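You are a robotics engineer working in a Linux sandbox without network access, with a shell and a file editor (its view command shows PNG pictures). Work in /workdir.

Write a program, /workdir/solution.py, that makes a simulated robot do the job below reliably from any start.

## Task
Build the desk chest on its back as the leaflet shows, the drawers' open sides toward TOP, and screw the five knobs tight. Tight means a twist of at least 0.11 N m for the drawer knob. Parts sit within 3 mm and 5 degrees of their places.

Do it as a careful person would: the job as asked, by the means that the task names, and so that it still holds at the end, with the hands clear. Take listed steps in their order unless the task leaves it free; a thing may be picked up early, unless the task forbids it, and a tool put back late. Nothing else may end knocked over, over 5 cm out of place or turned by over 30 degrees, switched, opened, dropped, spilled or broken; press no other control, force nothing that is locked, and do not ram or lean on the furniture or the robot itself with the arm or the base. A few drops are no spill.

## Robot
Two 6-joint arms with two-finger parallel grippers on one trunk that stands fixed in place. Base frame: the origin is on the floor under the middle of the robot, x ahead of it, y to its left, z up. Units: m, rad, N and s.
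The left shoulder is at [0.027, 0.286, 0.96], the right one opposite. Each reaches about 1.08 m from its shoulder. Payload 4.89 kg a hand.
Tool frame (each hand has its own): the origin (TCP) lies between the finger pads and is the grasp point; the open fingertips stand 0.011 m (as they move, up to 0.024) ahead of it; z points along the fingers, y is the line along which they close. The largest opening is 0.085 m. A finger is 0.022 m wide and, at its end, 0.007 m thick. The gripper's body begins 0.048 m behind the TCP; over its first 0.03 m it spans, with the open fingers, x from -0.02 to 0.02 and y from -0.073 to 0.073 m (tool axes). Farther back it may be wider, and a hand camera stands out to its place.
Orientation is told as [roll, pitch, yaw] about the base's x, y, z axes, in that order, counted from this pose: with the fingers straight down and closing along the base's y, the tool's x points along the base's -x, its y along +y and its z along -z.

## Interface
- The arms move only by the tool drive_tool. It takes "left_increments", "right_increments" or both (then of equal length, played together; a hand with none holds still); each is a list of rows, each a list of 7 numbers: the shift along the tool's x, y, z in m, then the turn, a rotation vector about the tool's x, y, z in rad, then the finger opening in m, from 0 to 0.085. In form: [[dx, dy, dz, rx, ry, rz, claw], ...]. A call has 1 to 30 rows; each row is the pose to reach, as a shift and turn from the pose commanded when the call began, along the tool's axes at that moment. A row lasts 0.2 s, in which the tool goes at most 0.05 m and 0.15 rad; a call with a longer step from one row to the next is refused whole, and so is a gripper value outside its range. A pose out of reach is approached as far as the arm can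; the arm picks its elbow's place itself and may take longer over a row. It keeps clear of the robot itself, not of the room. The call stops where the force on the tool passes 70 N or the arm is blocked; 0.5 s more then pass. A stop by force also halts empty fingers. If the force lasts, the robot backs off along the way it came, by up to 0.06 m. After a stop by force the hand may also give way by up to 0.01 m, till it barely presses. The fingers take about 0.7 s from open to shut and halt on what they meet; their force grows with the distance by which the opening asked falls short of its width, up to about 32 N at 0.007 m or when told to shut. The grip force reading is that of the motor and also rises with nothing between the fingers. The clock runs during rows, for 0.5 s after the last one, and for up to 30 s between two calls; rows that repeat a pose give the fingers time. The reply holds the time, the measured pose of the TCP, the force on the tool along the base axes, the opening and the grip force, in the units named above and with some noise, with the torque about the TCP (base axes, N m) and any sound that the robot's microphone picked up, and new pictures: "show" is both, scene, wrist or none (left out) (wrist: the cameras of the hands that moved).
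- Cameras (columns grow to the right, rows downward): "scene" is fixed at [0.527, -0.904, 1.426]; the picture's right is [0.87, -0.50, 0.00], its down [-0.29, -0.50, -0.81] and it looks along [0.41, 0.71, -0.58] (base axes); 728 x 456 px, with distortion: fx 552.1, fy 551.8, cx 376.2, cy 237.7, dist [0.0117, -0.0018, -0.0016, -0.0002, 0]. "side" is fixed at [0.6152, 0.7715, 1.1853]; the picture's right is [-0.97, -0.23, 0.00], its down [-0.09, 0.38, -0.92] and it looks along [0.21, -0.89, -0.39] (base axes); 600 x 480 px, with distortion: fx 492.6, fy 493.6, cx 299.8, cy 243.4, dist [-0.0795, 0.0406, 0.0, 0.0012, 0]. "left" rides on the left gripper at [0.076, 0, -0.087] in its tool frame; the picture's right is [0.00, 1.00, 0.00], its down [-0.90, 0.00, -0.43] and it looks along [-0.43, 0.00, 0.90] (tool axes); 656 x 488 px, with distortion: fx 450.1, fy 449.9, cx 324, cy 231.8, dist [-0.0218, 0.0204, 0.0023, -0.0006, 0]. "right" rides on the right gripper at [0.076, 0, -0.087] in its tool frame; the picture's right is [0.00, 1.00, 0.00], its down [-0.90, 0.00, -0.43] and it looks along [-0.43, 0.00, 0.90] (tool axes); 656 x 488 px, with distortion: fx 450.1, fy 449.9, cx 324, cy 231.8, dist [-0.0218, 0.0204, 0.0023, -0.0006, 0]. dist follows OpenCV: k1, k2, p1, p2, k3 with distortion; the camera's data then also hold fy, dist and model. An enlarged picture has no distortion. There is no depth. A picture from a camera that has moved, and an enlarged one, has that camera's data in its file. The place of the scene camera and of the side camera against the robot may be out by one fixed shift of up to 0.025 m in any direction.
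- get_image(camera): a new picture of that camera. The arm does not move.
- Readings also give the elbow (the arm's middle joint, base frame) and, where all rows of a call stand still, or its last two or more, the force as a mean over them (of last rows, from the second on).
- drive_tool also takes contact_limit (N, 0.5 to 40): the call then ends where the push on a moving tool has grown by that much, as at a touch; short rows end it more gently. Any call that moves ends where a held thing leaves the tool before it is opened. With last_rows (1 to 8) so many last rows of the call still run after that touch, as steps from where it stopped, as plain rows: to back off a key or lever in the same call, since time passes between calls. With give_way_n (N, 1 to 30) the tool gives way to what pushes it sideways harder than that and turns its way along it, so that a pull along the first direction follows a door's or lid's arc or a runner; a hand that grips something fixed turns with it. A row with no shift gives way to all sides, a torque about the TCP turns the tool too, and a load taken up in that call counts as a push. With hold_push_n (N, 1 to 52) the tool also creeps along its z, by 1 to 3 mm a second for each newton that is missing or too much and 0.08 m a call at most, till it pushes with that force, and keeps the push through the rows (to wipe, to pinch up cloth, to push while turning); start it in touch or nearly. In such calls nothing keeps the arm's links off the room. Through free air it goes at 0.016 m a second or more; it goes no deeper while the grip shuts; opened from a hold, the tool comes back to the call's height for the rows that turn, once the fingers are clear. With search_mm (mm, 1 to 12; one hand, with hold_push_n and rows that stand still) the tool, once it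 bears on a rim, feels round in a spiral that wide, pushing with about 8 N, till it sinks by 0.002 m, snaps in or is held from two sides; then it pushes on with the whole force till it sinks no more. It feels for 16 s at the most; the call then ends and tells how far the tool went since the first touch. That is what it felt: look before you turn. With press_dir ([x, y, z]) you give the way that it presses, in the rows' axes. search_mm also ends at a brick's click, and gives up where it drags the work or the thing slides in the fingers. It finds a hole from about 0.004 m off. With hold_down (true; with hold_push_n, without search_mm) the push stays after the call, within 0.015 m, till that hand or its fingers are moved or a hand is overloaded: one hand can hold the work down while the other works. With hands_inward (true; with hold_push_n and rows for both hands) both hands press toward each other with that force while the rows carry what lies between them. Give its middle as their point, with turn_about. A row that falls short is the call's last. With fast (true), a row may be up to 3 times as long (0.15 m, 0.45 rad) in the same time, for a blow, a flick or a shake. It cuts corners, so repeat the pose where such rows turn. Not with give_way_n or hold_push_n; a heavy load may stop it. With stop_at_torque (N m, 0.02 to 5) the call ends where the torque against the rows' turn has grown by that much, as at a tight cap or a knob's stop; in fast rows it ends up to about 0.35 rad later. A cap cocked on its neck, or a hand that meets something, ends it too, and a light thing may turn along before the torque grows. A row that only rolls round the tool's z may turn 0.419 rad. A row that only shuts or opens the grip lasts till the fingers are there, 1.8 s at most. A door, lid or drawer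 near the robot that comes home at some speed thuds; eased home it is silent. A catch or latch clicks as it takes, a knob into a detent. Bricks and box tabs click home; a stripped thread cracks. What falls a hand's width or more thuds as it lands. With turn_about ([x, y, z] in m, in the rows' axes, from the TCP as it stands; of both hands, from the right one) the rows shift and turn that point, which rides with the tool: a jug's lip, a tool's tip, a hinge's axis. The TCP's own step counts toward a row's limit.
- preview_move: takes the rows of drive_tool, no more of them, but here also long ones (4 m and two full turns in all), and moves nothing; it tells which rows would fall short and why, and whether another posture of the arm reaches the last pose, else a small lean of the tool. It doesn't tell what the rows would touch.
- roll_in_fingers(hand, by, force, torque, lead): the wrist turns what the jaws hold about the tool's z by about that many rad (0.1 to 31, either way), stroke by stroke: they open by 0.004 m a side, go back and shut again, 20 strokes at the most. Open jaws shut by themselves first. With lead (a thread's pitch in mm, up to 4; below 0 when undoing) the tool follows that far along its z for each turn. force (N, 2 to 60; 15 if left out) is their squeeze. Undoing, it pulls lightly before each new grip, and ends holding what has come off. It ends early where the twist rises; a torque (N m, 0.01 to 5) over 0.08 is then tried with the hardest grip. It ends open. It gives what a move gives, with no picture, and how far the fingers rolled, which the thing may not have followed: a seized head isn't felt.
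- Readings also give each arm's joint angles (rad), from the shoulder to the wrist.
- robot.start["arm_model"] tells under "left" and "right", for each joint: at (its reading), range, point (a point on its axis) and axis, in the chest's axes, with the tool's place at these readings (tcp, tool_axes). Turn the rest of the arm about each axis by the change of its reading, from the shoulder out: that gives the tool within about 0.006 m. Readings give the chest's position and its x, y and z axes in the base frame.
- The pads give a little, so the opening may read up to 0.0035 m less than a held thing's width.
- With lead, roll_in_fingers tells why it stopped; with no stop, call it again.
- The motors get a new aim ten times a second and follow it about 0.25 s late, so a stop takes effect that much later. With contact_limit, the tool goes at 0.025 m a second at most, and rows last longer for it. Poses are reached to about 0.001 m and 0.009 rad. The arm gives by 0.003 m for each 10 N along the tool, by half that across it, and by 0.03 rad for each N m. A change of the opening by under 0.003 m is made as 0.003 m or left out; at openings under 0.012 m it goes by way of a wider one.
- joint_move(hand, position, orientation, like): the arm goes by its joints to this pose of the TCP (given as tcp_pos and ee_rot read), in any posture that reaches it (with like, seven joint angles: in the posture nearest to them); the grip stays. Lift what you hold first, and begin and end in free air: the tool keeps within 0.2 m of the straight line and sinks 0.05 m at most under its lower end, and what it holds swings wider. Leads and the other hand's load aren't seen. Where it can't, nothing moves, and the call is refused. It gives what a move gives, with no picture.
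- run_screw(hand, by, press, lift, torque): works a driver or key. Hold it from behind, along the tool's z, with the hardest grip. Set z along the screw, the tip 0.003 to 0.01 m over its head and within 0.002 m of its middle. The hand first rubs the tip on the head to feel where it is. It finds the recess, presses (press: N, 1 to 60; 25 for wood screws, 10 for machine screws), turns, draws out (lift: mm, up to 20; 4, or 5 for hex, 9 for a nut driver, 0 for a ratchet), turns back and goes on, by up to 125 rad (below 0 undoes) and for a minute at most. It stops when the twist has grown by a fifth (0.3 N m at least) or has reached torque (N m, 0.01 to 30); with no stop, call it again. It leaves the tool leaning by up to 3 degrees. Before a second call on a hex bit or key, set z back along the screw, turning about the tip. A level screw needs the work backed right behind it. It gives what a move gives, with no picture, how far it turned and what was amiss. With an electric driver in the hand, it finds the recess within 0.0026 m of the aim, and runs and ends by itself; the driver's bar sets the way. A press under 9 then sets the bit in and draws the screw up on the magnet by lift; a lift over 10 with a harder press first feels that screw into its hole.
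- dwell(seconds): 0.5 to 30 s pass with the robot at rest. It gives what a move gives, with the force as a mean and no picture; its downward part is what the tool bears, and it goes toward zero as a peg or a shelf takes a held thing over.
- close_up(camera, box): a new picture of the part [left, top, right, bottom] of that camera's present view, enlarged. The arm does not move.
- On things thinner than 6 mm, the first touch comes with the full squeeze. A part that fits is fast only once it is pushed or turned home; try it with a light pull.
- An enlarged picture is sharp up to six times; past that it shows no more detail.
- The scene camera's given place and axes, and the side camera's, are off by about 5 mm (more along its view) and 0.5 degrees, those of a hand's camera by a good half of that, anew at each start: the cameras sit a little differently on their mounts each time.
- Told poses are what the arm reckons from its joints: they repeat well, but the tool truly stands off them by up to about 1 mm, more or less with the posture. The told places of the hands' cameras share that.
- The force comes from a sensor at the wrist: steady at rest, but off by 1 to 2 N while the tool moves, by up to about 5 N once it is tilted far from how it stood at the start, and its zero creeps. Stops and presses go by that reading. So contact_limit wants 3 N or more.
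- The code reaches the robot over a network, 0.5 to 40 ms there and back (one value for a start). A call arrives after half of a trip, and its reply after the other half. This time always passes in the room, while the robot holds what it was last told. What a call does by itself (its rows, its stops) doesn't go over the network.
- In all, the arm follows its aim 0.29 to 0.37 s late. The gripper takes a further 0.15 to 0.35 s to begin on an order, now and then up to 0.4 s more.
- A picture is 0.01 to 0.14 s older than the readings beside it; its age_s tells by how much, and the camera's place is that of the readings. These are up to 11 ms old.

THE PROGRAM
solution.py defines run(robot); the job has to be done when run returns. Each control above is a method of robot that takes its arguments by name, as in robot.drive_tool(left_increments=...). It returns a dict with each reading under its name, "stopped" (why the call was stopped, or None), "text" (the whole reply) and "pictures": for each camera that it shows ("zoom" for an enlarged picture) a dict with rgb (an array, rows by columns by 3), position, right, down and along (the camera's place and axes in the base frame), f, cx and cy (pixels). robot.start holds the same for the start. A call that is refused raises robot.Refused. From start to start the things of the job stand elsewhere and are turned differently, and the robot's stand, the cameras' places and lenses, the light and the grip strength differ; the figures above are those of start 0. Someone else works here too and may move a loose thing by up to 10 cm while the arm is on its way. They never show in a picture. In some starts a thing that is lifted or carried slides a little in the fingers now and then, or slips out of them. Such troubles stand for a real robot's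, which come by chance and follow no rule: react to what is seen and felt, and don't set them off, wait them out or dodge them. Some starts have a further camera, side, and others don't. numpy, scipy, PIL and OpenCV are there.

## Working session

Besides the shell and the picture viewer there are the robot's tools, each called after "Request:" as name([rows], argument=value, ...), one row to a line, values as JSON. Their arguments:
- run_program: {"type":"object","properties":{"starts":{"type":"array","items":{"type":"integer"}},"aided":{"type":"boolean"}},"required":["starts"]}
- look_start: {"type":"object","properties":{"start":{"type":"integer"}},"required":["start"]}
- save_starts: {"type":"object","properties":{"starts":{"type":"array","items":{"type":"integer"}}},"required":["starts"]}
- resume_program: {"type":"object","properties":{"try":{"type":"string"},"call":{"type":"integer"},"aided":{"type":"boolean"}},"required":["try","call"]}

Start 0 reads:
time: 0.0
left_tcp_pos: [0.5712, 0.1579, 1.0415]
left_ee_rot: [0.0, 0.0, 0.0]
left_force: [0.0, 0.0, 0.0]
left_moment: [0.0, 0.0, 0.0]
left_opening: 0.0853
left_grasp_force: 0.1
left_joint angles: [0.237, 0.185, 0.0, 1.628, 1.813, 1.571, 0.239]
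left_elbow: [0.134, 0.395, 1.3781]
right_tcp_pos: [0.6282, -0.2302, 1.015]
right_ee_rot: [0.0, 0.0, -0.002]
right_force: [0.0, 0.0, 0.0]
right_moment: [0.0, 0.0, 0.0]
right_opening: 0.0853
right_grasp_force: 0.1
right_joint angles: [0.098, 0.258, 0.0, 1.606, 1.866, 1.571, 0.099]
right_elbow: [0.1681, -0.4022, 1.3709]
chest position: [-0.0, 0.0002, 0.96]
chest axes: [[1.0, 0.0, 0.0], [0.0, 1.0, 0.0], [0.0, 0.0, 1.0]]
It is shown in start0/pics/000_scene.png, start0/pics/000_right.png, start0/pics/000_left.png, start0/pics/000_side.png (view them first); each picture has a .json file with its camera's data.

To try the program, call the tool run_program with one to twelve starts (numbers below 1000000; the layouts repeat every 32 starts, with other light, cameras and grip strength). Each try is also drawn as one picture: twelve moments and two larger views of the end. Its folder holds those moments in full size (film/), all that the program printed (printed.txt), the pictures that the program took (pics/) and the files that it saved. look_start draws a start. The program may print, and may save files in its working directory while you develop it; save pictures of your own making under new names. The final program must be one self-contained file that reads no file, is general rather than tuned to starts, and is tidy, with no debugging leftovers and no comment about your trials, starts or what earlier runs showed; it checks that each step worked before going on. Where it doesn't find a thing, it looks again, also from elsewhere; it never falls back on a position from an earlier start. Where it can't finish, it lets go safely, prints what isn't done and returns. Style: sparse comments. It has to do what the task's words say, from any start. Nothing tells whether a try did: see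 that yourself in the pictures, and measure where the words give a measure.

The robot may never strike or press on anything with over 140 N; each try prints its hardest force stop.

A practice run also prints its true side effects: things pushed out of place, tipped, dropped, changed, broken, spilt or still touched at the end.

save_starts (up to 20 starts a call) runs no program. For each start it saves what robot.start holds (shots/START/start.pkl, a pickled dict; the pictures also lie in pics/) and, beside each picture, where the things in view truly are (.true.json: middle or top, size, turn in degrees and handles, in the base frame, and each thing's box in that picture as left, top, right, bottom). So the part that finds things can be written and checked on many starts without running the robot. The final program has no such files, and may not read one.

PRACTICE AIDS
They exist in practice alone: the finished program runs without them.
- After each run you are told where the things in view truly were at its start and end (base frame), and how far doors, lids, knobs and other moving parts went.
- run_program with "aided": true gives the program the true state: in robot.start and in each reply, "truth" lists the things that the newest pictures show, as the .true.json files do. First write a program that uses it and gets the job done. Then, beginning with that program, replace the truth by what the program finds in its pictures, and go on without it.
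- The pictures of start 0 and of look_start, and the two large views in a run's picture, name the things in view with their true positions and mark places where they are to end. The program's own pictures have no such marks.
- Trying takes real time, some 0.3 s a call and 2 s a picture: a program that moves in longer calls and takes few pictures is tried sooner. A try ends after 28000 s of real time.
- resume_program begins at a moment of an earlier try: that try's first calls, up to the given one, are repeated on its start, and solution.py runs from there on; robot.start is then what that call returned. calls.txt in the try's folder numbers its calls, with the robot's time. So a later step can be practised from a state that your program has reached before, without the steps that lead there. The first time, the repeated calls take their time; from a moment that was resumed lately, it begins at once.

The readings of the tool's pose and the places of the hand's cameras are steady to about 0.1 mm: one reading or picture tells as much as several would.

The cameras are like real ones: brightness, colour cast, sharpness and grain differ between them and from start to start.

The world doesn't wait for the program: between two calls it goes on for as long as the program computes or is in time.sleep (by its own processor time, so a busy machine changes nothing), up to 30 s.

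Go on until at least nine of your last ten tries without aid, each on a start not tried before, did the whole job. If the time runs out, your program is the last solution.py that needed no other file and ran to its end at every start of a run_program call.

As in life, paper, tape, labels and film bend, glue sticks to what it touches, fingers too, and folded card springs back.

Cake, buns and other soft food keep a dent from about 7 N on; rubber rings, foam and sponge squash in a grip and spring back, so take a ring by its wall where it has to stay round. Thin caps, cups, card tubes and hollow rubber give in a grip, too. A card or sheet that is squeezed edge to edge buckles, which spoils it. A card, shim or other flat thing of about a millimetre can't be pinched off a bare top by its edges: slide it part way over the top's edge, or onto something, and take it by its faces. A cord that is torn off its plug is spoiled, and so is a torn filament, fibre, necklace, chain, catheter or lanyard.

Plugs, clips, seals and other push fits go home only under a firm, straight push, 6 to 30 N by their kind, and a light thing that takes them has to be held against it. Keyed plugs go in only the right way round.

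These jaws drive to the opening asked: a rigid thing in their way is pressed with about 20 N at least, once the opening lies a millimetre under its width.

```bash
cd /workdir; ls -laR . | head -50; nproc; free -g; python3 -c "import cv2, numpy, scipy; print(cv2.__version__, numpy.__version__, scipy.__version__)"; python3 --version
```

```text
.:
total 16
drwxr-xr-x  4 agent agent 4096 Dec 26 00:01 .
drwxr-xr-x 22 root  root  4096 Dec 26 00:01 ..
drwxr-xr-x  2 agent agent 4096 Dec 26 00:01 pics
drwxr-xr-x  3 agent agent 4096 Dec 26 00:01 start0

./pics:
total 8
drwxr-xr-x 2 agent agent 4096 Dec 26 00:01 .
drwxr-xr-x 4 agent agent 4096 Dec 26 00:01 ..

./start0:
total 12
drwxr-xr-x 3 agent agent 4096 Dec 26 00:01 .
drwxr-xr-x 4 agent agent 4096 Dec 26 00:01 ..
drwxr-xr-x 2 agent agent 4096 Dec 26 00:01 pics

./start0/pics:
total 1704
drwxr-xr-x 2 agent agent   4096 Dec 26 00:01 .
drwxr-xr-x 3 agent agent   4096 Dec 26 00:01 ..
-rw-r--r-- 1 agent agent    274 Jan  1  1970 000_left.json
-rw-r--r-- 1 agent agent 432849 Jan  1  1970 000_left.png
-rw-r--r-- 1 agent agent    277 Jan  1  1970 000_right.json
-rw-r--r-- 1 agent agent 364948 Jan  1  1970 000_right.png
-rw-r--r-- 1 agent agent    276 Jan  1  1970 000_scene.json
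-rw-r--r-- 1 agent agent 490043 Jan  1  1970 000_scene.png
-rw-r--r-- 1 agent agent    274 Jan  1  1970 000_side.json
-rw-r--r-- 1 agent agent 422490 Jan  1  1970 000_side.png
2
               total        used        free      shared  buff/cache   available
Mem:               3           0           3           0           0           3
Swap:              0           0           0
4.12.0 2.3.5 1.16.1
Python 3.13.15
```

View /workdir/start0/pics/000_scene.png

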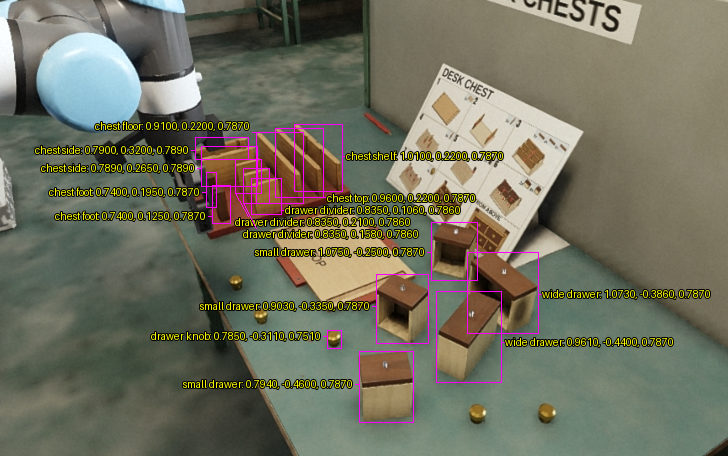

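View /workdir/start0/pics/000_right.png

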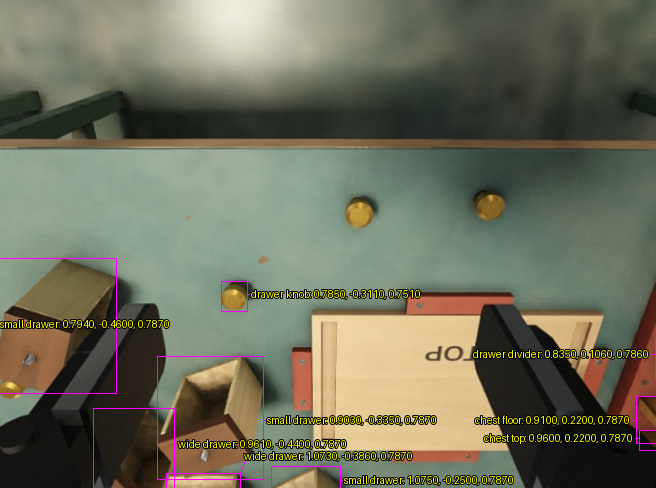

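View /workdir/start0/pics/000_left.png

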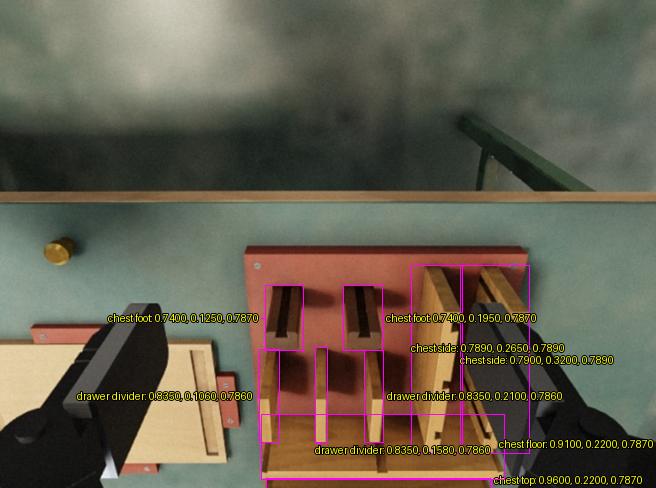

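View /workdir/start0/pics/000_side.png

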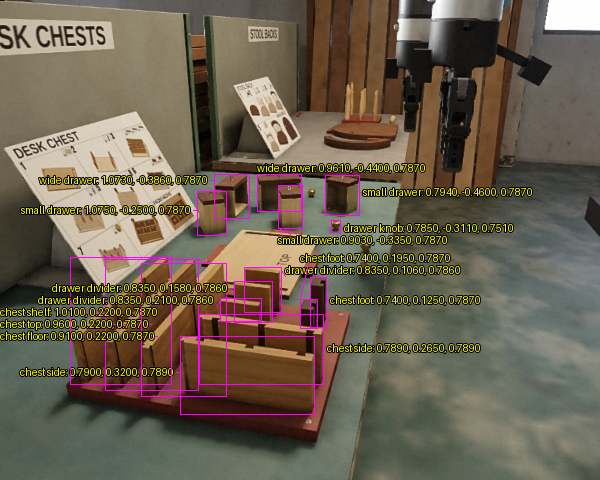

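Request:
save_starts(starts=[0,1,2,3,4,5,6,7,8,9,10,11,12,13,14,15])

```text
shots/0: start.pkl, pics/000_scene.true.json, pics/000_right.true.json, pics/000_left.true.json, pics/000_side.true.json
shots/1: start.pkl, pics/000_scene.true.json, pics/000_right.true.json, pics/000_left.true.json, pics/000_side.true.json
shots/2: start.pkl, pics/000_scene.true.json, pics/000_right.true.json, pics/000_left.true.json, pics/000_side.true.json
shots/3: start.pkl, pics/000_scene.true.json, pics/000_right.true.json, pics/000_left.true.json, pics/000_side.true.json
shots/4: start.pkl, pics/000_scene.true.json, pics/000_right.true.json, pics/000_left.true.json, pics/000_side.true.json
shots/5: start.pkl, pics/000_scene.true.json, pics/000_right.true.json, pics/000_left.true.json, pics/000_side.true.json
shots/6: start.pkl, pics/000_scene.true.json, pics/000_right.true.json, pics/000_left.true.json, pics/000_side.true.json
shots/7: start.pkl, pics/000_scene.true.json, pics/000_right.true.json, pics/000_left.true.json, pics/000_side.true.json
shots/8: start.pkl, pics/000_scene.true.json, pics/000_right.true.json, pics/000_left.true.json, pics/000_side.true.json
shots/9: start.pkl, pics/000_scene.true.json, pics/000_right.true.json, pics/000_left.true.json, pics/000_side.true.json
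shots/10: start.pkl, pics/000_scene.true.json, pics/000_right.true.json, pics/000_left.true.json, pics/000_side.true.json
shots/11: start.pkl, pics/000_scene.true.json, pics/000_right.true.json, pics/000_left.true.json, pics/000_side.true.json
shots/12: start.pkl, pics/000_scene.true.json, pics/000_right.true.json, pics/000_left.true.json, pics/000_side.true.json
shots/13: start.pkl, pics/000_scene.true.json, pics/000_right.true.json, pics/000_left.true.json, pics/000_side.true.json
shots/14: start.pkl, pics/000_scene.true.json, pics/000_right.true.json, pics/000_left.true.json, pics/000_side.true.json
shots/15: start.pkl, pics/000_scene.true.json, pics/000_right.true.json, pics/000_left.true.json, pics/000_side.true.json
```

```bash
cd /workdir; cat start0/pics/*.json; ls -R shots | head -40
```

```text
{"position": [0.495, 0.1576, 1.1281], "right": [0.0006, 1.0, -0.0018], "down": [0.9031, 0.0002, 0.4294], "along": [0.4294, -0.0018, -0.9031], "f": 450.1, "cx": 324.0, "cy": 231.8, "fy": 449.9, "dist": [-0.0218, 0.0204, 0.0023, -0.0006, 0], "model": "radial", "age_s": 0.114}{"position": [0.5525, -0.2308, 1.1019], "right": [0.0025, 1.0, -0.0015], "down": [0.9032, -0.0016, 0.4293], "along": [0.4293, -0.0024, -0.9032], "f": 450.1, "cx": 324.0, "cy": 231.8, "fy": 449.9, "dist": [-0.0218, 0.0204, 0.0023, -0.0006, 0], "model": "radial", "age_s": 0.112}{"position": [0.527, -0.904, 1.426], "right": [0.8662, -0.4997, 0.0], "down": [-0.2901, -0.5028, -0.8143], "along": [0.4069, 0.7053, -0.5805], "f": 552.1, "cx": 376.2, "cy": 237.7, "fy": 551.8, "dist": [0.0117, -0.0018, -0.0016, -0.0002, 0], "model": "radial", "age_s": 0.118}{"position": [0.6152, 0.7715, 1.1853], "right": [-0.9723, -0.2335, 0.0], "down": [-0.0917, 0.3818, -0.9197], "along": [0.2148, -0.8943, -0.3927], "f": 492.6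, "cx": 299.8, "cy": 243.4, "fy": 493.6, "dist": [-0.0795, 0.0406, 0.0, 0.0012, 0], "model": "radial", "age_s": 0.133}shots:
0
1
10
11
12
13
14
15
2
3
4
5
6
7
8
9

shots/0:
pics
start.pkl

shots/0/pics:
000_left.json
000_left.png
000_left.true.json
000_right.json
000_right.png
000_right.true.json
000_scene.json
000_scene.png
000_scene.true.json
000_side.json
000_side.png
000_side.true.json

shots/1:
pics
start.pkl
```

```bash
cd /workdir; cat shots/0/pics/000_scene.true.json; echo; python3 -c "
import pickle
d=pickle.load(open('shots/0/start.pkl','rb'))
for k,v in d.items():
    if k=='pictures':
        for c,p in v.items(): print(c,{a:(b if a!='rgb' else b.shape) for a,b in p.items()})
    else: print(k,repr(v))
"
```

```text
{"time_s": 0.0, "things": [{"name": "chest side", "centre": [0.79, 0.32, 0.789], "size": [0.014, 0.165, 0.09], "yaw": 90.0, "tilt": 180, "foot_top_z": [0.744, 0.834], "box": [195, 137, 248, 159]}, {"name": "chest side", "centre": [0.789, 0.265, 0.789], "size": [0.014, 0.165, 0.09], "yaw": -90.0, "tilt": 0, "foot_top_z": [0.744, 0.834], "box": [201, 146, 257, 186]}, {"name": "chest top", "centre": [0.96, 0.22, 0.787], "size": [0.245, 0.012, 0.085], "yaw": -90.0, "tilt": 0, "foot_top_z": [0.744, 0.829], "box": [275, 128, 323, 197]}, {"name": "chest shelf", "centre": [1.01, 0.22, 0.787], "size": [0.245, 0.012, 0.085], "yaw": -90.0, "tilt": 0, "foot_top_z": [0.744, 0.829], "box": [294, 124, 342, 191]}, {"name": "chest floor", "centre": [0.91, 0.22, 0.787], "size": [0.245, 0.012, 0.085], "yaw": -90.0, "tilt": 0, "foot_top_z": [0.744, 0.829], "box": [256, 132, 303, 203]}, {"name": "drawer divider", "centre": [0.835, 0.21, 0.786], "size": [0.01, 0.056, 0.085], "yaw": -90.0, "tilt": 0, "foot_top_z": [0.744, 0.829], "box": [235, 159, 261, 193]}, {"name":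 "drawer divider", "centre": [0.835, 0.158, 0.786], "size": [0.01, 0.056, 0.085], "yaw": -90.0, "tilt": 0, "foot_top_z": [0.744, 0.829], "box": [243, 168, 269, 203]}, {"name": "drawer divider", "centre": [0.835, 0.106, 0.786], "size": [0.01, 0.056, 0.085], "yaw": -90.0, "tilt": 0, "foot_top_z": [0.744, 0.829], "box": [251, 178, 281, 214]}, {"name": "chest foot", "centre": [0.74, 0.195, 0.787], "size": [0.028, 0.02, 0.085], "yaw": -90.0, "tilt": 0, "foot_top_z": [0.744, 0.829], "box": [206, 172, 216, 207]}, {"name": "chest foot", "centre": [0.74, 0.125, 0.787], "size": [0.028, 0.02, 0.085], "yaw": -90.0, "tilt": 0, "foot_top_z": [0.744, 0.829], "box": [212, 185, 230, 223]}, {"name": "small drawer", "centre": [1.075, -0.25, 0.787], "size": [0.07, 0.05, 0.094], "yaw": -55.0, "tilt": 0, "foot_top_z": [0.74, 0.834], "box": [431, 222, 477, 280]}, {"name": "small drawer", "centre": [0.794, -0.46, 0.787], "size": [0.07, 0.05, 0.094], "yaw": 157.0, "tilt": 0, "foot_top_z": [0.74, 0.834], "box": [359, 351, 413, 422]}, {"name": "small drawer", "centre": [0.903, -0.335, 0.787], "size": [0.07, 0.05, 0.094], "yaw": -67.0, "tilt": 0, "foot_top_z": [0.74, 0.834], "box": [376, 274, 428, 343]}, {"name": "wide drawer", "centre": [1.073, -0.386, 0.787], "size": [0.11, 0.05, 0.094], "yaw": -89.0, "tilt": 0, "foot_top_z": [0.74, 0.834], "box": [467, 252, 538, 333]}, {"name": "wide drawer", "centre": [0.961, -0.44, 0.787], "size": [0.11, 0.05, 0.094], "yaw": -156.0, "tilt": 0, "foot_top_z": [0.74, 0.834], "box": [436, 291, 501, 382]}, {"name": "drawer knob", "centre": [0.785, -0.311, 0.751], "size": [0.023, 0.023, 0.023], "yaw": 155.0, "tilt": 0, "foot_top_z": [0.74, 0.763], "box": [327, 330, 341, 348]}]}
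stopped None
text 'time: 0.0\nleft_tcp_pos: [0.5712, 0.1579, 1.0415]\nleft_ee_rot: [0.0, 0.0, 0.0]\nleft_force: [0.0, 0.0, 0.0]\nleft_moment: [0.0, 0.0, 0.0]\nleft_opening: 0.0853\nleft_grasp_force: 0.1\nleft_joint angles: [0.237, 0.185, 0.0, 1.628, 1.813, 1.571, 0.239]\nleft_elbow: [0.134, 0.395, 1.3781]\nright_tcp_pos: [0.6282, -0.2302, 1.015]\nright_ee_rot: [0.0, 0.0, -0.002]\nright_force: [0.0, 0.0, 0.0]\nright_moment: [0.0, 0.0, 0.0]\nright_opening: 0.0853\nright_grasp_force: 0.1\nright_joint angles: [0.098, 0.258, 0.0, 1.606, 1.866, 1.571, 0.099]\nright_elbow: [0.1681, -0.4022, 1.3709]\nchest position: [-0.0, 0.0002, 0.96]\nchest axes: [[1.0, 0.0, 0.0], [0.0, 1.0, 0.0], [0.0, 0.0, 1.0]]'
time 0.0
left_tcp_pos [0.5712, 0.1579, 1.0415]
left_ee_rot [0.0, 0.0, 0.0]
left_force [0.0, 0.0, 0.0]
left_moment [0.0, 0.0, 0.0]
left_opening 0.0853
left_grasp_force 0.1
left_joint angles [0.237, 0.185, 0.0, 1.628, 1.813, 1.571, 0.239]
left_elbow [0.134, 0.395, 1.3781]
right_tcp_pos [0.6282, -0.2302, 1.015]
right_ee_rot [0.0, 0.0, -0.002]
right_force [0.0, 0.0, 0.0]
right_moment [0.0, 0.0, 0.0]
right_opening 0.0853
right_grasp_force 0.1
right_joint angles [0.098, 0.258, 0.0, 1.606, 1.866, 1.571, 0.099]
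right_elbow [0.1681, -0.4022, 1.3709]
chest position [-0.0, 0.0002, 0.96]
chest axes [[1.0, 0.0, 0.0], [0.0, 1.0, 0.0], [0.0, 0.0, 1.0]]
scene {'position': array([ 0.527, -0.904,  1.426]), 'right': array([ 0.8662, -0.4997,  0.    ]), 'down': array([-0.2901, -0.5028, -0.8143]), 'along': array([ 0.4069,  0.7053, -0.5805]), 'f': 552.1, 'cx': 376.2, 'cy': 237.7, 'fy': 551.8, 'dist': array([ 0.0117, -0.0018, -0.0016, -0.0002,  0.    ]), 'model': 'radial', 'age_s': 0.118, 'rgb': (456, 728, 3)}
right {'position': array([ 0.5525, -0.2308,  1.1019]), 'right': array([ 0.0025,  1.    , -0.0015]), 'down': array([ 0.9032, -0.0016,  0.4293]), 'along': array([ 0.4293, -0.0024, -0.9032]), 'f': 450.1, 'cx': 324.0, 'cy': 231.8, 'fy': 449.9, 'dist': array([-0.0218,  0.0204,  0.0023, -0.0006,  0.    ]), 'model': 'radial', 'age_s': 0.112, 'rgb': (488, 656, 3)}
left {'position': array([0.495 , 0.1576, 1.1281]), 'right': array([ 6.0e-04,  1.0e+00, -1.8e-03]), 'down': array([9.031e-01, 2.000e-04, 4.294e-01]), 'along': array([ 0.4294, -0.0018, -0.9031]), 'f': 450.1, 'cx': 324.0, 'cy': 231.8, 'fy': 449.9, 'dist': array([-0.0218,  0.0204,  0.0023, -0.0006,  0.    ]), 'model': 'radial', 'age_s': 0.114, 'rgb': (488, 656, 3)}
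side {'position': array([0.6152, 0.7715, 1.1853]), 'right': array([-0.9723, -0.2335,  0.    ]), 'down': array([-0.0917,  0.3818, -0.9197]), 'along': array([ 0.2148, -0.8943, -0.3927]), 'f': 492.6, 'cx': 299.8, 'cy': 243.4, 'fy': 493.6, 'dist': array([-0.0795,  0.0406,  0.    ,  0.0012,  0.    ]), 'model': 'radial', 'age_s': 0.133, 'rgb': (480, 600, 3)}
arm_model {'left': {'at': [0.23806, 0.18483, 0.0, 1.62874, 1.8141, 1.57027, 0.23841], 'range': [[-2.96706, 2.96706], [-1.65806, 1.95477], [0.0, 0.0], [0.03491, 2.86234], [-1.15192, 4.76475], [-2.96706, 2.96706], [-3.05433, 3.05433]], 'point': [[0.06, 0.42, 0.0], [0.0275, 0.2859, 0.0], [0.0275, 0.2859, 0.0], [0.1342, 0.3948, 0.4178], [0.504, 0.3051, 0.3236], [0.4741, 0.1817, 0.3236], [0.5713, 0.158, 0.2236]], 'axis': [[0.0, 0.0, -1.0], [0.2357, 0.9718, 0.0], [0.0, 0.0, 0.0], [0.2357, 0.9718, 0.0], [-0.2357, -0.9718, 0.0], [0.9718, -0.2357, 0.0006], [-0.0004, 0.0006, 1.0]], 'slides': [False, False, False, False, False, False, False], 'tcp': [0.5714, 0.1579, 0.0816], 'tool_axes': [[-1.0, -0.0004, -0.0004], [-0.0004, 1.0, -0.0006], [0.0004, -0.0006, -1.0]]}, 'right': {'at': [0.09704, 0.25901, 0.0, 1.6064, 1.86523, 1.57115, 0.09861], 'range': [[-2.96706, 2.96706], [-1.65806, 1.95477], [0.0, 0.0], [0.03491, 2.86234], [-1.15192, 4.76475], [-2.96706, 2.96706], [-3.05433, 3.05433]], 'point': [[0.06, -0.42, 0.0], [0.0466, -0.2827, 0.0], [0.0466, -0.2827, 0.0], [0.1676, -0.4025, 0.4108], [0.541, -0.3661, 0.297], [0.5287, -0.2397, 0.297], [0.6282, -0.2301, 0.197]], 'axis': [[0.0, 0.0, 1.0], [-0.0969, 0.9953, 0.0], [0.0, 0.0, 0.0], [-0.0969, 0.9953, 0.0], [0.0969, -0.9953, 0.0], [-0.9953, -0.0969, 0.0001], [0.0, -0.0004, -1.0]], 'slides': [False, False, False, False, False, False, False], 'tcp': [0.6282, -0.2301, 0.055], 'tool_axes': [[-1.0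, 0.0016, 0.0], [0.0016, 1.0, -0.0004], [0.0, -0.0004, -1.0]]}}
```

Request:
look_start(start=1)

```text
time: 0.0
left_tcp_pos: [0.6843, 0.2886, 1.0456]
left_ee_rot: [0.0, 0.0, 0.001]
left_force: [0.0, 0.0, 0.0]
left_moment: [0.0, 0.0, 0.0]
left_opening: 0.0851
left_grasp_force: 0.1
left_joint angles: [-0.003, 0.333, 0.0, 1.428, 1.761, 1.571, -0.003]
left_elbow: [0.199, 0.414, 1.3619]
right_tcp_pos: [0.7228, -0.344, 1.0134]
right_ee_rot: [-0.003, -0.002, 0.0]
right_force: [0.0, 0.0, 0.0]
right_moment: [0.0, 0.0, 0.0]
right_opening: 0.0851
right_grasp_force: 0.1
right_joint angles: [-0.087, 0.419, 0.0, 1.393, 1.812, 1.574, -0.087]
right_elbow: [0.2332, -0.428, 1.3478]
chest position: [0.0001, 0.0002, 0.9601]
chest axes: [[1.0, 0.0004, 0.0], [-0.0004, 1.0, 0.0], [0.0, 0.0, 1.0]]
pictures: runs/002_start1/pics/000_scene.png, runs/002_start1/pics/000_right.png, runs/002_start1/pics/000_left.png, runs/002_start1/pics/000_side.png
```

```bash
cd /workdir; mkdir -p tmp; cat > mont.py <<'E'
import sys,cv2,numpy as np
def mont(files,out,cols=2,scale=1.0,w=None):
    ims=[cv2.imread(f) if isinstance(f,str) else f for f in files]
    if w: ims=[cv2.resize(i,(w,int(i.shape[0]*w/i.shape[1])),interpolation=cv2.INTER_AREA) for i in ims]
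    H=max(i.shape[0] for i in ims);W=max(i.shape[1] for i in ims)
    rows=(len(ims)+cols-1)//cols
    M=np.zeros((rows*H,cols*W,3),np.uint8)
    for k,i in enumerate(ims):
        M[k//cols*H:k//cols*H+i.shape[0],k%cols*W:k%cols*W+i.shape[1]]=i
    if scale!=1: M=cv2.resize(M,None,fx=scale,fy=scale,interpolation=cv2.INTER_AREA if scale<1 else cv2.INTER_CUBIC)
    cv2.imwrite(out,M)
if __name__=='__main__':
    mont(sys.argv[4:],sys.argv[1],int(sys.argv[2]),float(sys.argv[3]))
E
python3 mont.py tmp/m.png 3 0.85 shots/{0,1,2,3,4,5,6,7,8,9,10,11}/pics/000_scene.png
python3 - <<'E'
import json,glob
for s in range(16):
    T={}
    for f in glob.glob(f'shots/{s}/pics/*.true.json'):
        for t in json.load(open(f))['things']:
            T[(t['name'],tuple(t['centre']))]=t
    print('---',s)
    if s<4:
      for k in sorted(T): t=T[k]; print(t['name'],t['centre'],t['size'],t['yaw'],t['tilt'],t['foot_top_z'])
    else:
      print([ (t['name'][6:],t['centre'],t['yaw'],t['tilt']) for k,t in sorted(T.items()) if t['name'] in('chest side','chest top','chest floor','chest shelf')])
E
```

```text
--- 0
chest floor [0.91, 0.22, 0.787] [0.245, 0.012, 0.085] -90.0 0 [0.744, 0.829]
chest foot [0.74, 0.125, 0.787] [0.028, 0.02, 0.085] -90.0 0 [0.744, 0.829]
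chest foot [0.74, 0.195, 0.787] [0.028, 0.02, 0.085] -90.0 0 [0.744, 0.829]
chest shelf [1.01, 0.22, 0.787] [0.245, 0.012, 0.085] -90.0 0 [0.744, 0.829]
chest side [0.789, 0.265, 0.789] [0.014, 0.165, 0.09] -90.0 0 [0.744, 0.834]
chest side [0.79, 0.32, 0.789] [0.014, 0.165, 0.09] 90.0 180 [0.744, 0.834]
chest top [0.96, 0.22, 0.787] [0.245, 0.012, 0.085] -90.0 0 [0.744, 0.829]
drawer divider [0.835, 0.106, 0.786] [0.01, 0.056, 0.085] -90.0 0 [0.744, 0.829]
drawer divider [0.835, 0.158, 0.786] [0.01, 0.056, 0.085] -90.0 0 [0.744, 0.829]
drawer divider [0.835, 0.21, 0.786] [0.01, 0.056, 0.085] -90.0 0 [0.744, 0.829]
drawer knob [0.785, -0.311, 0.751] [0.023, 0.023, 0.023] 155.0 0 [0.74, 0.763]
small drawer [0.794, -0.46, 0.787] [0.07, 0.05, 0.094] 157.0 0 [0.74, 0.834]
small drawer [0.903, -0.335, 0.787] [0.07, 0.05, 0.094] -67.0 0 [0.74, 0.834]
small drawer [1.075, -0.25, 0.787] [0.07, 0.05, 0.094] -55.0 0 [0.74, 0.834]
wide drawer [0.961, -0.44, 0.787] [0.11, 0.05, 0.094] -156.0 0 [0.74, 0.834]
wide drawer [1.073, -0.386, 0.787] [0.11, 0.05, 0.094] -89.0 0 [0.74, 0.834]
--- 1
chest floor [0.86, 0.22, 0.787] [0.245, 0.012, 0.085] -90.0 0 [0.744, 0.829]
chest foot [0.69, 0.125, 0.787] [0.028, 0.02, 0.085] -90.0 0 [0.744, 0.829]
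chest foot [0.69, 0.195, 0.787] [0.028, 0.02, 0.085] -90.0 0 [0.744, 0.829]
chest shelf [0.96, 0.22, 0.787] [0.245, 0.012, 0.085] -90.0 0 [0.744, 0.829]
chest side [0.739, 0.265, 0.789] [0.014, 0.165, 0.09] -90.0 0 [0.744, 0.834]
chest side [0.739, 0.32, 0.789] [0.014, 0.165, 0.09] 90.0 180 [0.744, 0.834]
chest top [0.91, 0.22, 0.787] [0.245, 0.012, 0.085] -90.0 0 [0.744, 0.829]
drawer divider [0.785, 0.106, 0.786] [0.01, 0.056, 0.085] -90.0 0 [0.744, 0.829]
drawer divider [0.785, 0.158, 0.786] [0.01, 0.056, 0.085] -90.0 0 [0.744, 0.829]
drawer divider [0.785, 0.21, 0.786] [0.01, 0.056, 0.085] -90.0 0 [0.744, 0.829]
drawer knob [0.71, -0.202, 0.751] [0.023, 0.023, 0.023] -125.0 0 [0.74, 0.763]
small drawer [0.651, -0.451, 0.787] [0.07, 0.05, 0.094] -63.0 0 [0.74, 0.834]
small drawer [0.693, -0.07, 0.787] [0.07, 0.05, 0.094] 165.0 0 [0.74, 0.834]
small drawer [0.858, -0.515, 0.787] [0.07, 0.05, 0.094] 99.0 0 [0.74, 0.834]
wide drawer [0.92, -0.416, 0.787] [0.11, 0.05, 0.094] 11.0 0 [0.74, 0.834]
wide drawer [1.019, -0.565, 0.787] [0.11, 0.05, 0.094] 165.0 0 [0.74, 0.834]
--- 2
chest floor [0.86, 0.27, 0.787] [0.245, 0.012, 0.085] -90.0 0 [0.744, 0.829]
chest foot [0.69, 0.175, 0.787] [0.028, 0.02, 0.085] -90.0 0 [0.744, 0.829]
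chest foot [0.69, 0.245, 0.787] [0.028, 0.02, 0.085] -90.0 0 [0.744, 0.829]
chest shelf [0.96, 0.27, 0.787] [0.245, 0.012, 0.085] -90.0 0 [0.744, 0.829]
chest side [0.739, 0.315, 0.789] [0.014, 0.165, 0.09] -90.0 0 [0.744, 0.834]
chest side [0.74, 0.37, 0.789] [0.014, 0.165, 0.09] 90.0 180 [0.744, 0.834]
chest top [0.91, 0.27, 0.787] [0.245, 0.012, 0.085] -90.0 0 [0.744, 0.829]
drawer divider [0.785, 0.156, 0.786] [0.01, 0.056, 0.085] -90.0 0 [0.744, 0.829]
drawer divider [0.785, 0.208, 0.786] [0.01, 0.056, 0.085] -90.0 0 [0.744, 0.829]
drawer divider [0.785, 0.26, 0.786] [0.01, 0.056, 0.085] -90.0 0 [0.744, 0.829]
drawer knob [0.64, -0.094, 0.751] [0.023, 0.023, 0.023] -127.0 0 [0.74, 0.763]
small drawer [0.718, -0.328, 0.787] [0.07, 0.05, 0.094] -80.0 0 [0.74, 0.834]
small drawer [1.027, -0.236, 0.787] [0.07, 0.05, 0.094] -10.0 0 [0.74, 0.834]
small drawer [1.047, -0.357, 0.787] [0.07, 0.05, 0.094] 55.0 0 [0.74, 0.834]
wide drawer [0.877, -0.308, 0.787] [0.11, 0.05, 0.094] -97.0 0 [0.74, 0.834]
wide drawer [0.996, -0.524, 0.787] [0.11, 0.05, 0.094] 45.0 0 [0.74, 0.834]
--- 3
chest floor [0.86, 0.27, 0.787] [0.245, 0.012, 0.085] -90.0 0 [0.744, 0.829]
chest foot [0.69, 0.175, 0.787] [0.028, 0.02, 0.085] -90.0 0 [0.744, 0.829]
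chest foot [0.69, 0.245, 0.787] [0.028, 0.02, 0.085] -90.0 0 [0.744, 0.829]
chest shelf [0.96, 0.27, 0.787] [0.245, 0.012, 0.085] -90.0 0 [0.744, 0.829]
chest side [0.739, 0.315, 0.789] [0.014, 0.165, 0.09] -90.0 0 [0.744, 0.834]
chest side [0.74, 0.37, 0.789] [0.014, 0.165, 0.09] 90.0 180 [0.744, 0.834]
chest top [0.91, 0.27, 0.787] [0.245, 0.012, 0.085] -90.0 0 [0.744, 0.829]
drawer divider [0.785, 0.156, 0.786] [0.01, 0.056, 0.085] -90.0 0 [0.744, 0.829]
drawer divider [0.785, 0.208, 0.786] [0.01, 0.056, 0.085] -90.0 0 [0.744, 0.829]
drawer divider [0.785, 0.26, 0.786] [0.01, 0.056, 0.085] -90.0 0 [0.744, 0.829]
drawer knob [0.768, -0.238, 0.751] [0.023, 0.023, 0.023] -70.0 0 [0.74, 0.763]
small drawer [0.683, -0.185, 0.787] [0.07, 0.05, 0.094] -32.0 0 [0.74, 0.834]
small drawer [0.746, -0.351, 0.787] [0.07, 0.05, 0.094] 91.0 0 [0.74, 0.834]
small drawer [1.055, -0.276, 0.787] [0.07, 0.05, 0.094] -30.0 0 [0.74, 0.834]
wide drawer [0.778, -0.437, 0.787] [0.11, 0.05, 0.094] -172.0 0 [0.74, 0.834]
wide drawer [0.891, -0.299, 0.787] [0.11, 0.05, 0.094] -16.0 0 [0.74, 0.834]
--- 4
[('floor', [0.91, 0.22, 0.787], -90.0, 0), ('shelf', [1.01, 0.22, 0.787], -90.0, 0), ('side', [0.789, 0.265, 0.789], -90.0, 0), ('side', [0.79, 0.32, 0.789], 90.0, 180), ('top', [0.96, 0.22, 0.787], -90.0, 0)]
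--- 5
[('floor', [0.91, 0.27, 0.787], -90.0, 0), ('shelf', [1.01, 0.27, 0.787], -90.0, 0), ('side', [0.789, 0.315, 0.789], -90.0, 0), ('side', [0.79, 0.37, 0.789], 90.0, 180), ('top', [0.96, 0.27, 0.787], -90.0, 0)]
--- 6
[('floor', [0.86, 0.32, 0.787], -90.0, 0), ('shelf', [0.96, 0.32, 0.787], -90.0, 0), ('side', [0.739, 0.365, 0.789], -90.0, 0), ('side', [0.74, 0.42, 0.789], 90.0, 180), ('top', [0.91, 0.32, 0.787], -90.0, 0)]
--- 7
[('floor', [0.86, 0.27, 0.787], -90.0, 0), ('shelf', [0.96, 0.27, 0.787], -90.0, 0), ('side', [0.739, 0.315, 0.789], -90.0, 0), ('side', [0.74, 0.37, 0.789], 90.0, 180), ('top', [0.91, 0.27, 0.787], -90.0, 0)]
--- 8
[('floor', [0.86, 0.22, 0.787], -90.0, 0), ('shelf', [0.96, 0.22, 0.787], -90.0, 0), ('side', [0.739, 0.265, 0.789], -90.0, 0), ('side', [0.74, 0.32, 0.789], 90.0, 180), ('top', [0.91, 0.22, 0.787], -90.0, 0)]
--- 9
[('floor', [0.86, 0.37, 0.787], -90.0, 0), ('shelf', [0.96, 0.37, 0.787], -90.0, 0), ('side', [0.739, 0.415, 0.789], -90.0, 0), ('side', [0.74, 0.47, 0.789], 90.0, 180), ('top', [0.91, 0.37, 0.787], -90.0, 0)]
--- 10
[('floor', [0.86, 0.27, 0.787], -90.0, 0), ('shelf', [0.96, 0.27, 0.787], -90.0, 0), ('side', [0.739, 0.315, 0.789], -90.0, 0), ('side', [0.74, 0.37, 0.789], 90.0, 180), ('top', [0.91, 0.27, 0.787], -90.0, 0)]
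--- 11
[('floor', [0.86, 0.22, 0.787], -90.0, 0), ('shelf', [0.96, 0.22, 0.787], -90.0, 0), ('side', [0.739, 0.265, 0.789], -90.0, 0), ('side', [0.739, 0.32, 0.789], 90.0, 180), ('top', [0.91, 0.22, 0.787], -90.0, 0)]
--- 12
[('floor', [0.86, 0.27, 0.787], -90.0, 0), ('shelf', [0.96, 0.27, 0.787], -90.0, 0), ('side', [0.739, 0.315, 0.789], -90.0, 0), ('side', [0.74, 0.37, 0.789], 90.0, 180), ('top', [0.91, 0.27, 0.787], -90.0, 0)]
--- 13
[('floor', [0.86, 0.27, 0.787], -90.0, 0), ('shelf', [0.96, 0.27, 0.787], -90.0, 0), ('side', [0.739, 0.315, 0.789], -90.0, 0), ('side', [0.74, 0.37, 0.789], 90.0, 180), ('top', [0.91, 0.27, 0.787], -90.0, 0)]
--- 14
[('floor', [0.86, 0.22, 0.787], -90.0, 0), ('shelf', [0.96, 0.22, 0.787], -90.0, 0), ('side', [0.739, 0.265, 0.789], -90.0, 0), ('side', [0.74, 0.32, 0.789], 90.0, 180), ('top', [0.91, 0.22, 0.787], -90.0, 0)]
--- 15
[('floor', [0.86, 0.32, 0.787], -90.0, 0), ('shelf', [0.96, 0.32, 0.787], -90.0, 0), ('side', [0.739, 0.365, 0.789], -90.0, 0), ('side', [0.74, 0.42, 0.789], 90.0, 180), ('top', [0.91, 0.32, 0.787], -90.0, 0)]
```

View /workdir/tmp/m.png

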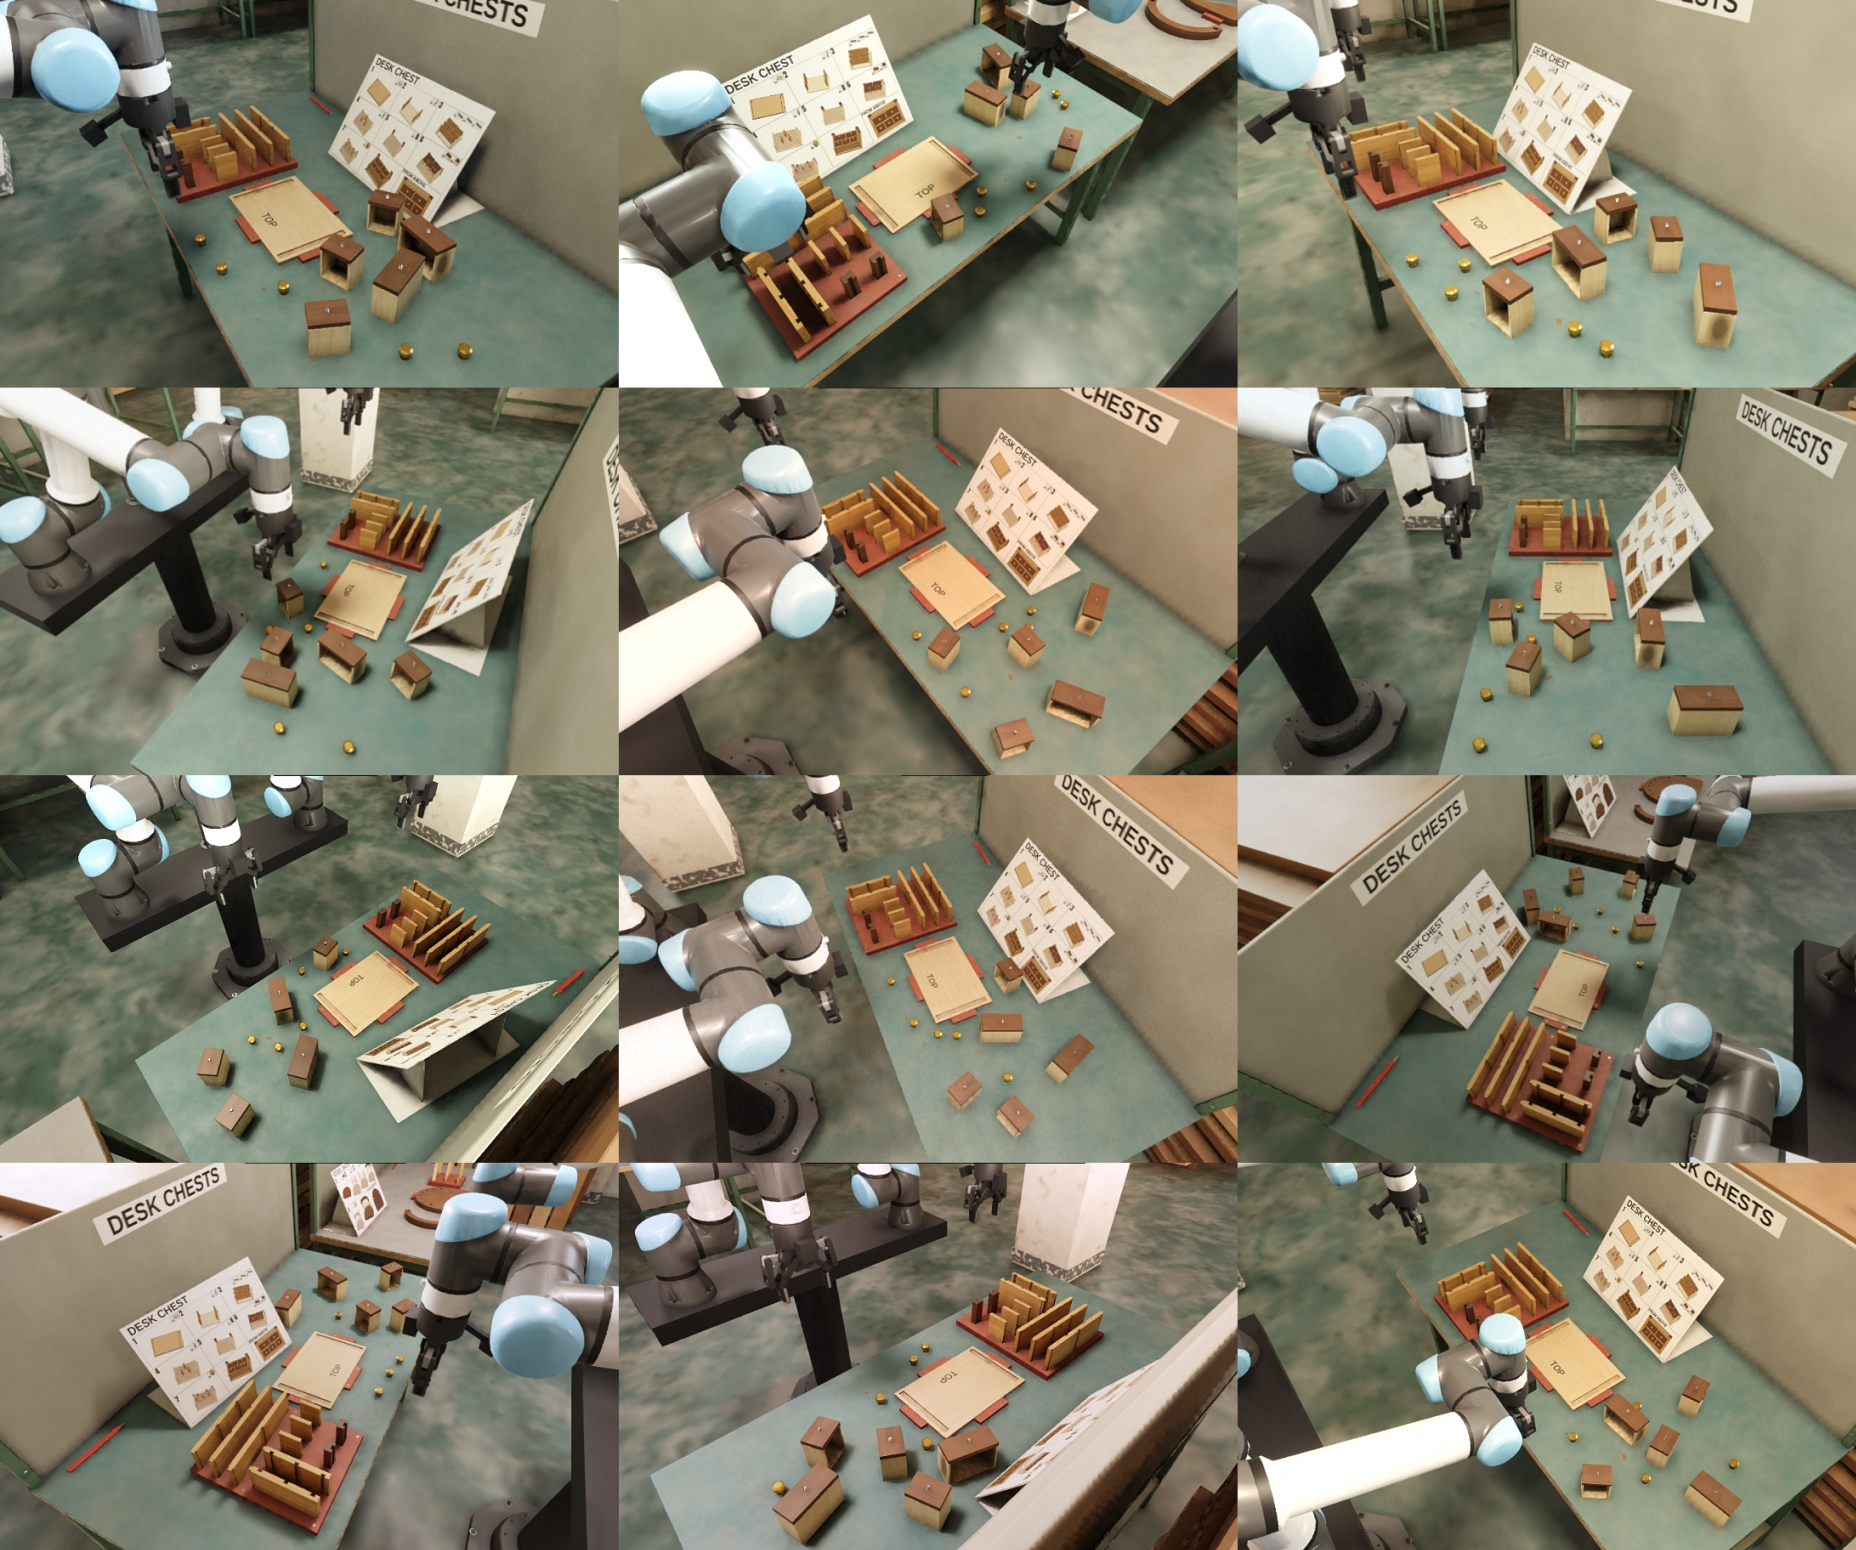

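```bash
cd /workdir; cat > solution.py <<'E'
import numpy as np, cv2, pickle
from scipy.spatial.transform import Rotation as Rot
R0=np.diag([-1.,1,-1])
def rot(rpy): return Rot.from_euler('xyz',rpy).as_matrix()@R0
def run(robot):
    def save(name,p):
        cv2.imwrite(name+'.png',p['rgb'][:,:,::-1])
        pickle.dump(p,open(name+'.pkl','wb'))
    def jm(h,p,o):
        try:
            r=robot.joint_move(hand=h,position=p,orientation=o); print(r['text'][:600])
        except robot.Refused as e: print('refused',e)
    def pic(h,n):
        r=robot.get_image(camera=h); save(n,r['pictures'][h]); return r
    def zoom(h,n,box):
        r=robot.close_up(camera=h,box=box); save(n,r['pictures']['zoom']); return r
    jm('right',[0.6,-0.4,1.05],[0,0,0])
    jm('left',[0.88,0.0,1.05],[0,-0.5,0])
    r=pic('left','a0'); print(r['text'])
    r=zoom('left','a1',[100,0,556,340]); print(r['text'])
    jm('left',[0.86,0.22,1.0],[0,0,0]); pic('left','b0')
    jm('left',[0.80,0.22,1.0],[0,0.44,0]); pic('left','b1')
    jm('left',[0.95,0.22,1.0],[0,0.44,0]); pic('left','b2')
    jm('left',[0.85,0.22,0.95],[0,0,1.57]); pic('left','b3')
    jm('left',[0.85,0.28,0.95],[0,0,-1.57]); pic('left','b4')
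    jm('left',[0.85,-0.07,0.95],[0,0.44,0]); pic('left','b5')
E
```

```text
(no output)
```

Request:
run_program(starts=[0])

```text
start 0: the program ran to its end; ended at 12 s after 16 calls; force stops 0; side effects: none; picture: runs/003_start0/film.png
truly, at the start (base frame, m): chest side middle [0.79, 0.32, 0.789], turned 90.0 degrees; chest side middle [0.789, 0.265, 0.789], turned -90.0 degrees; chest top middle [0.96, 0.22, 0.787], turned -90.0 degrees; chest shelf middle [1.01, 0.22, 0.787], turned -90.0 degrees; chest floor middle [0.91, 0.22, 0.787], turned -90.0 degrees; drawer divider middle [0.835, 0.21, 0.786], turned -90.0 degrees; drawer divider middle [0.835, 0.158, 0.786], turned -90.0 degrees; drawer divider middle [0.835, 0.106, 0.786], turned -90.0 degrees; chest foot middle [0.74, 0.195, 0.787], turned -90.0 degrees; chest foot middle [0.74, 0.125, 0.787], turned -90.0 degrees; small drawer middle [1.075, -0.25, 0.787], turned -55.0 degrees; small drawer middle [0.794, -0.46, 0.787], turned 157.0 degrees; small drawer middle [0.903, -0.335, 0.787], turned -67.0 degrees; wide drawer middle [1.073, -0.386, 0.787], turned -89.0 degrees; wide drawer middle [0.961, -0.44, 0.787], turned -156.0 degrees; drawer knob middle [0.785, -0.311, 0.751], turned 155.0 degrees
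truly, at the end (base frame, m): chest side middle [0.79, 0.32, 0.789], turned 90.0 degrees; chest side middle [0.789, 0.265, 0.789], turned -90.0 degrees; chest top middle [0.96, 0.22, 0.787], turned -90.0 degrees; chest shelf middle [1.01, 0.22, 0.787], turned -90.0 degrees; chest floor middle [0.91, 0.22, 0.787], turned -90.0 degrees; drawer divider middle [0.835, 0.21, 0.786], turned -90.0 degrees; drawer divider middle [0.835, 0.158, 0.786], turned -90.0 degrees; drawer divider middle [0.835, 0.106, 0.786], turned -90.0 degrees; chest foot middle [0.74, 0.195, 0.787], turned -90.0 degrees; chest foot middle [0.74, 0.125, 0.787], turned -90.0 degrees; small drawer middle [1.075, -0.25, 0.787], turned -55.0 degrees; small drawer middle [0.794, -0.46, 0.787], turned 157.0 degrees; small drawer middle [0.903, -0.335, 0.787], turned -67.0 degrees; wide drawer middle [1.073, -0.386, 0.787], turned -89.0 degrees; wide drawer middle [0.961, -0.44, 0.787], turned -156.0 degrees; drawer knob middle [0.785, -0.311, 0.751], turned 155.0 degrees
force: [1.7, 0.0, -1.1]
left_moment: [0.02, 0.14, -0.03]
left_opening: 0.0853
left_grasp_force: 0.2
left_joint angles: [0.374, 0.883, 0.0, 0.721, 2.07, 1.749, 0.328]
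left_elbow: [0.3629, 0.293, 1.23]
right_tcp_pos: [0.5999, -0.4006, 1.0504]
right_ee_rot: [0.0, 0.0, -0.002]
right_force: [-0.2, 0.5, -0.2]
right_moment: [-0.05, -0.01, 0.01]
right_opening: 0.0853
right_grasp_force: 0.1
right_joint angles: [-0.215, 0.099, 0.0, 1.705, 1.805, 1.571, -0.213]
right_elbow: [0.1031, -0.422, 1.3829]
chest position: 
taken
1.43 times; it has an f, cx and cy of its own
time: 4.7
left_tcp_pos: [0.8605, 0.2203, 1.0005]
left_ee_rot: [-0.002, -0.004, 0.002]
left_force: [0.2, 0.4, -0.2]
left_moment: [-0.05, 0.03, 0.02]
left_opening: 0.0853
left_grasp_force: 0.1
left_joint angles: [0.082, 0.857, 0.0, 0.703, 1.564, 1.569, 0.084]
left_elbow: [0.38, 0.3872, 1.2381]
right_tcp_pos: [0.6005, -0.3997, 1.0501]
right_ee_rot: [0.0, 0.0, 0.0]
right_force: [0.0, 0.2, -0.2]
right_moment: [-0.01, 0.02, 0.0]
right_opening: 0.0853
right_grasp_force: 0.0
right_joint angles: [-0.213, 0.099, 0.0, 1.703, 1.805, 1.571, -0.213]
right_elbow: [0.1031, -0.422, 1.3829]
chest position: [-0.
refused it found no way there; nothing moved
refused it found no way there; nothing moved
time: 7.5
left_tcp_pos: [0.85, 0.2196, 0.9505]
left_ee_rot: [0.003, 0.002, 1.571]
left_force: [-0.1, 0.5, -0.2]
left_moment: [-0.07, 0.0, 0.0]
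left_opening: 0.0853
left_grasp_force: 0.0
left_joint angles: [0.082, 0.838, 0.0, 0.866, 1.7, 1.569, 1.653]
left_elbow: [0.374, 0.387, 1.2441]
right_tcp_pos: [0.6005, -0.3997, 1.0501]
right_ee_rot: [0.0, 0.0, -0.002]
right_force: [0.3, -0.4, -0.3]
right_moment: [0.07, 0.05, -0.01]
right_opening: 0.0853
right_grasp_force: 0.1
right_joint angles: [-0.213, 0.101, 0.0, 1.703, 1.805, 1.571, -0.211]
right_elbow: [0.1031, -0.422, 1.3829]
chest position: [-0.0,
time: 11.9
left_tcp_pos: [0.8496, 0.2796, 0.9501]
left_ee_rot: [-0.002, 0.001, -1.567]
left_force: [-0.4, -0.1, -0.3]
left_moment: [0.01, -0.05, 0.0]
left_opening: 0.0853
left_grasp_force: 0.1
left_joint angles: [0.009, 0.799, 0.0, 0.935, 1.733, 1.571, -1.559]
left_elbow: [0.364, 0.4109, 1.2559]
right_tcp_pos: [0.6002, -0.4002, 1.05]
right_ee_rot: [0.0, 0.0, -0.002]
right_force: [0.4, -0.4, -0.1]
right_moment: [0.07, 0.06, 0.01]
right_opening: 0.0853
right_grasp_force: 0.1
right_joint angles: [-0.213, 0.099, 0.0, 1.705, 1.805, 1.571, -0.211]
right_elbow: [0.1031, -0.422, 1.3829]
chest position
refused it found no way there; nothing moved
```

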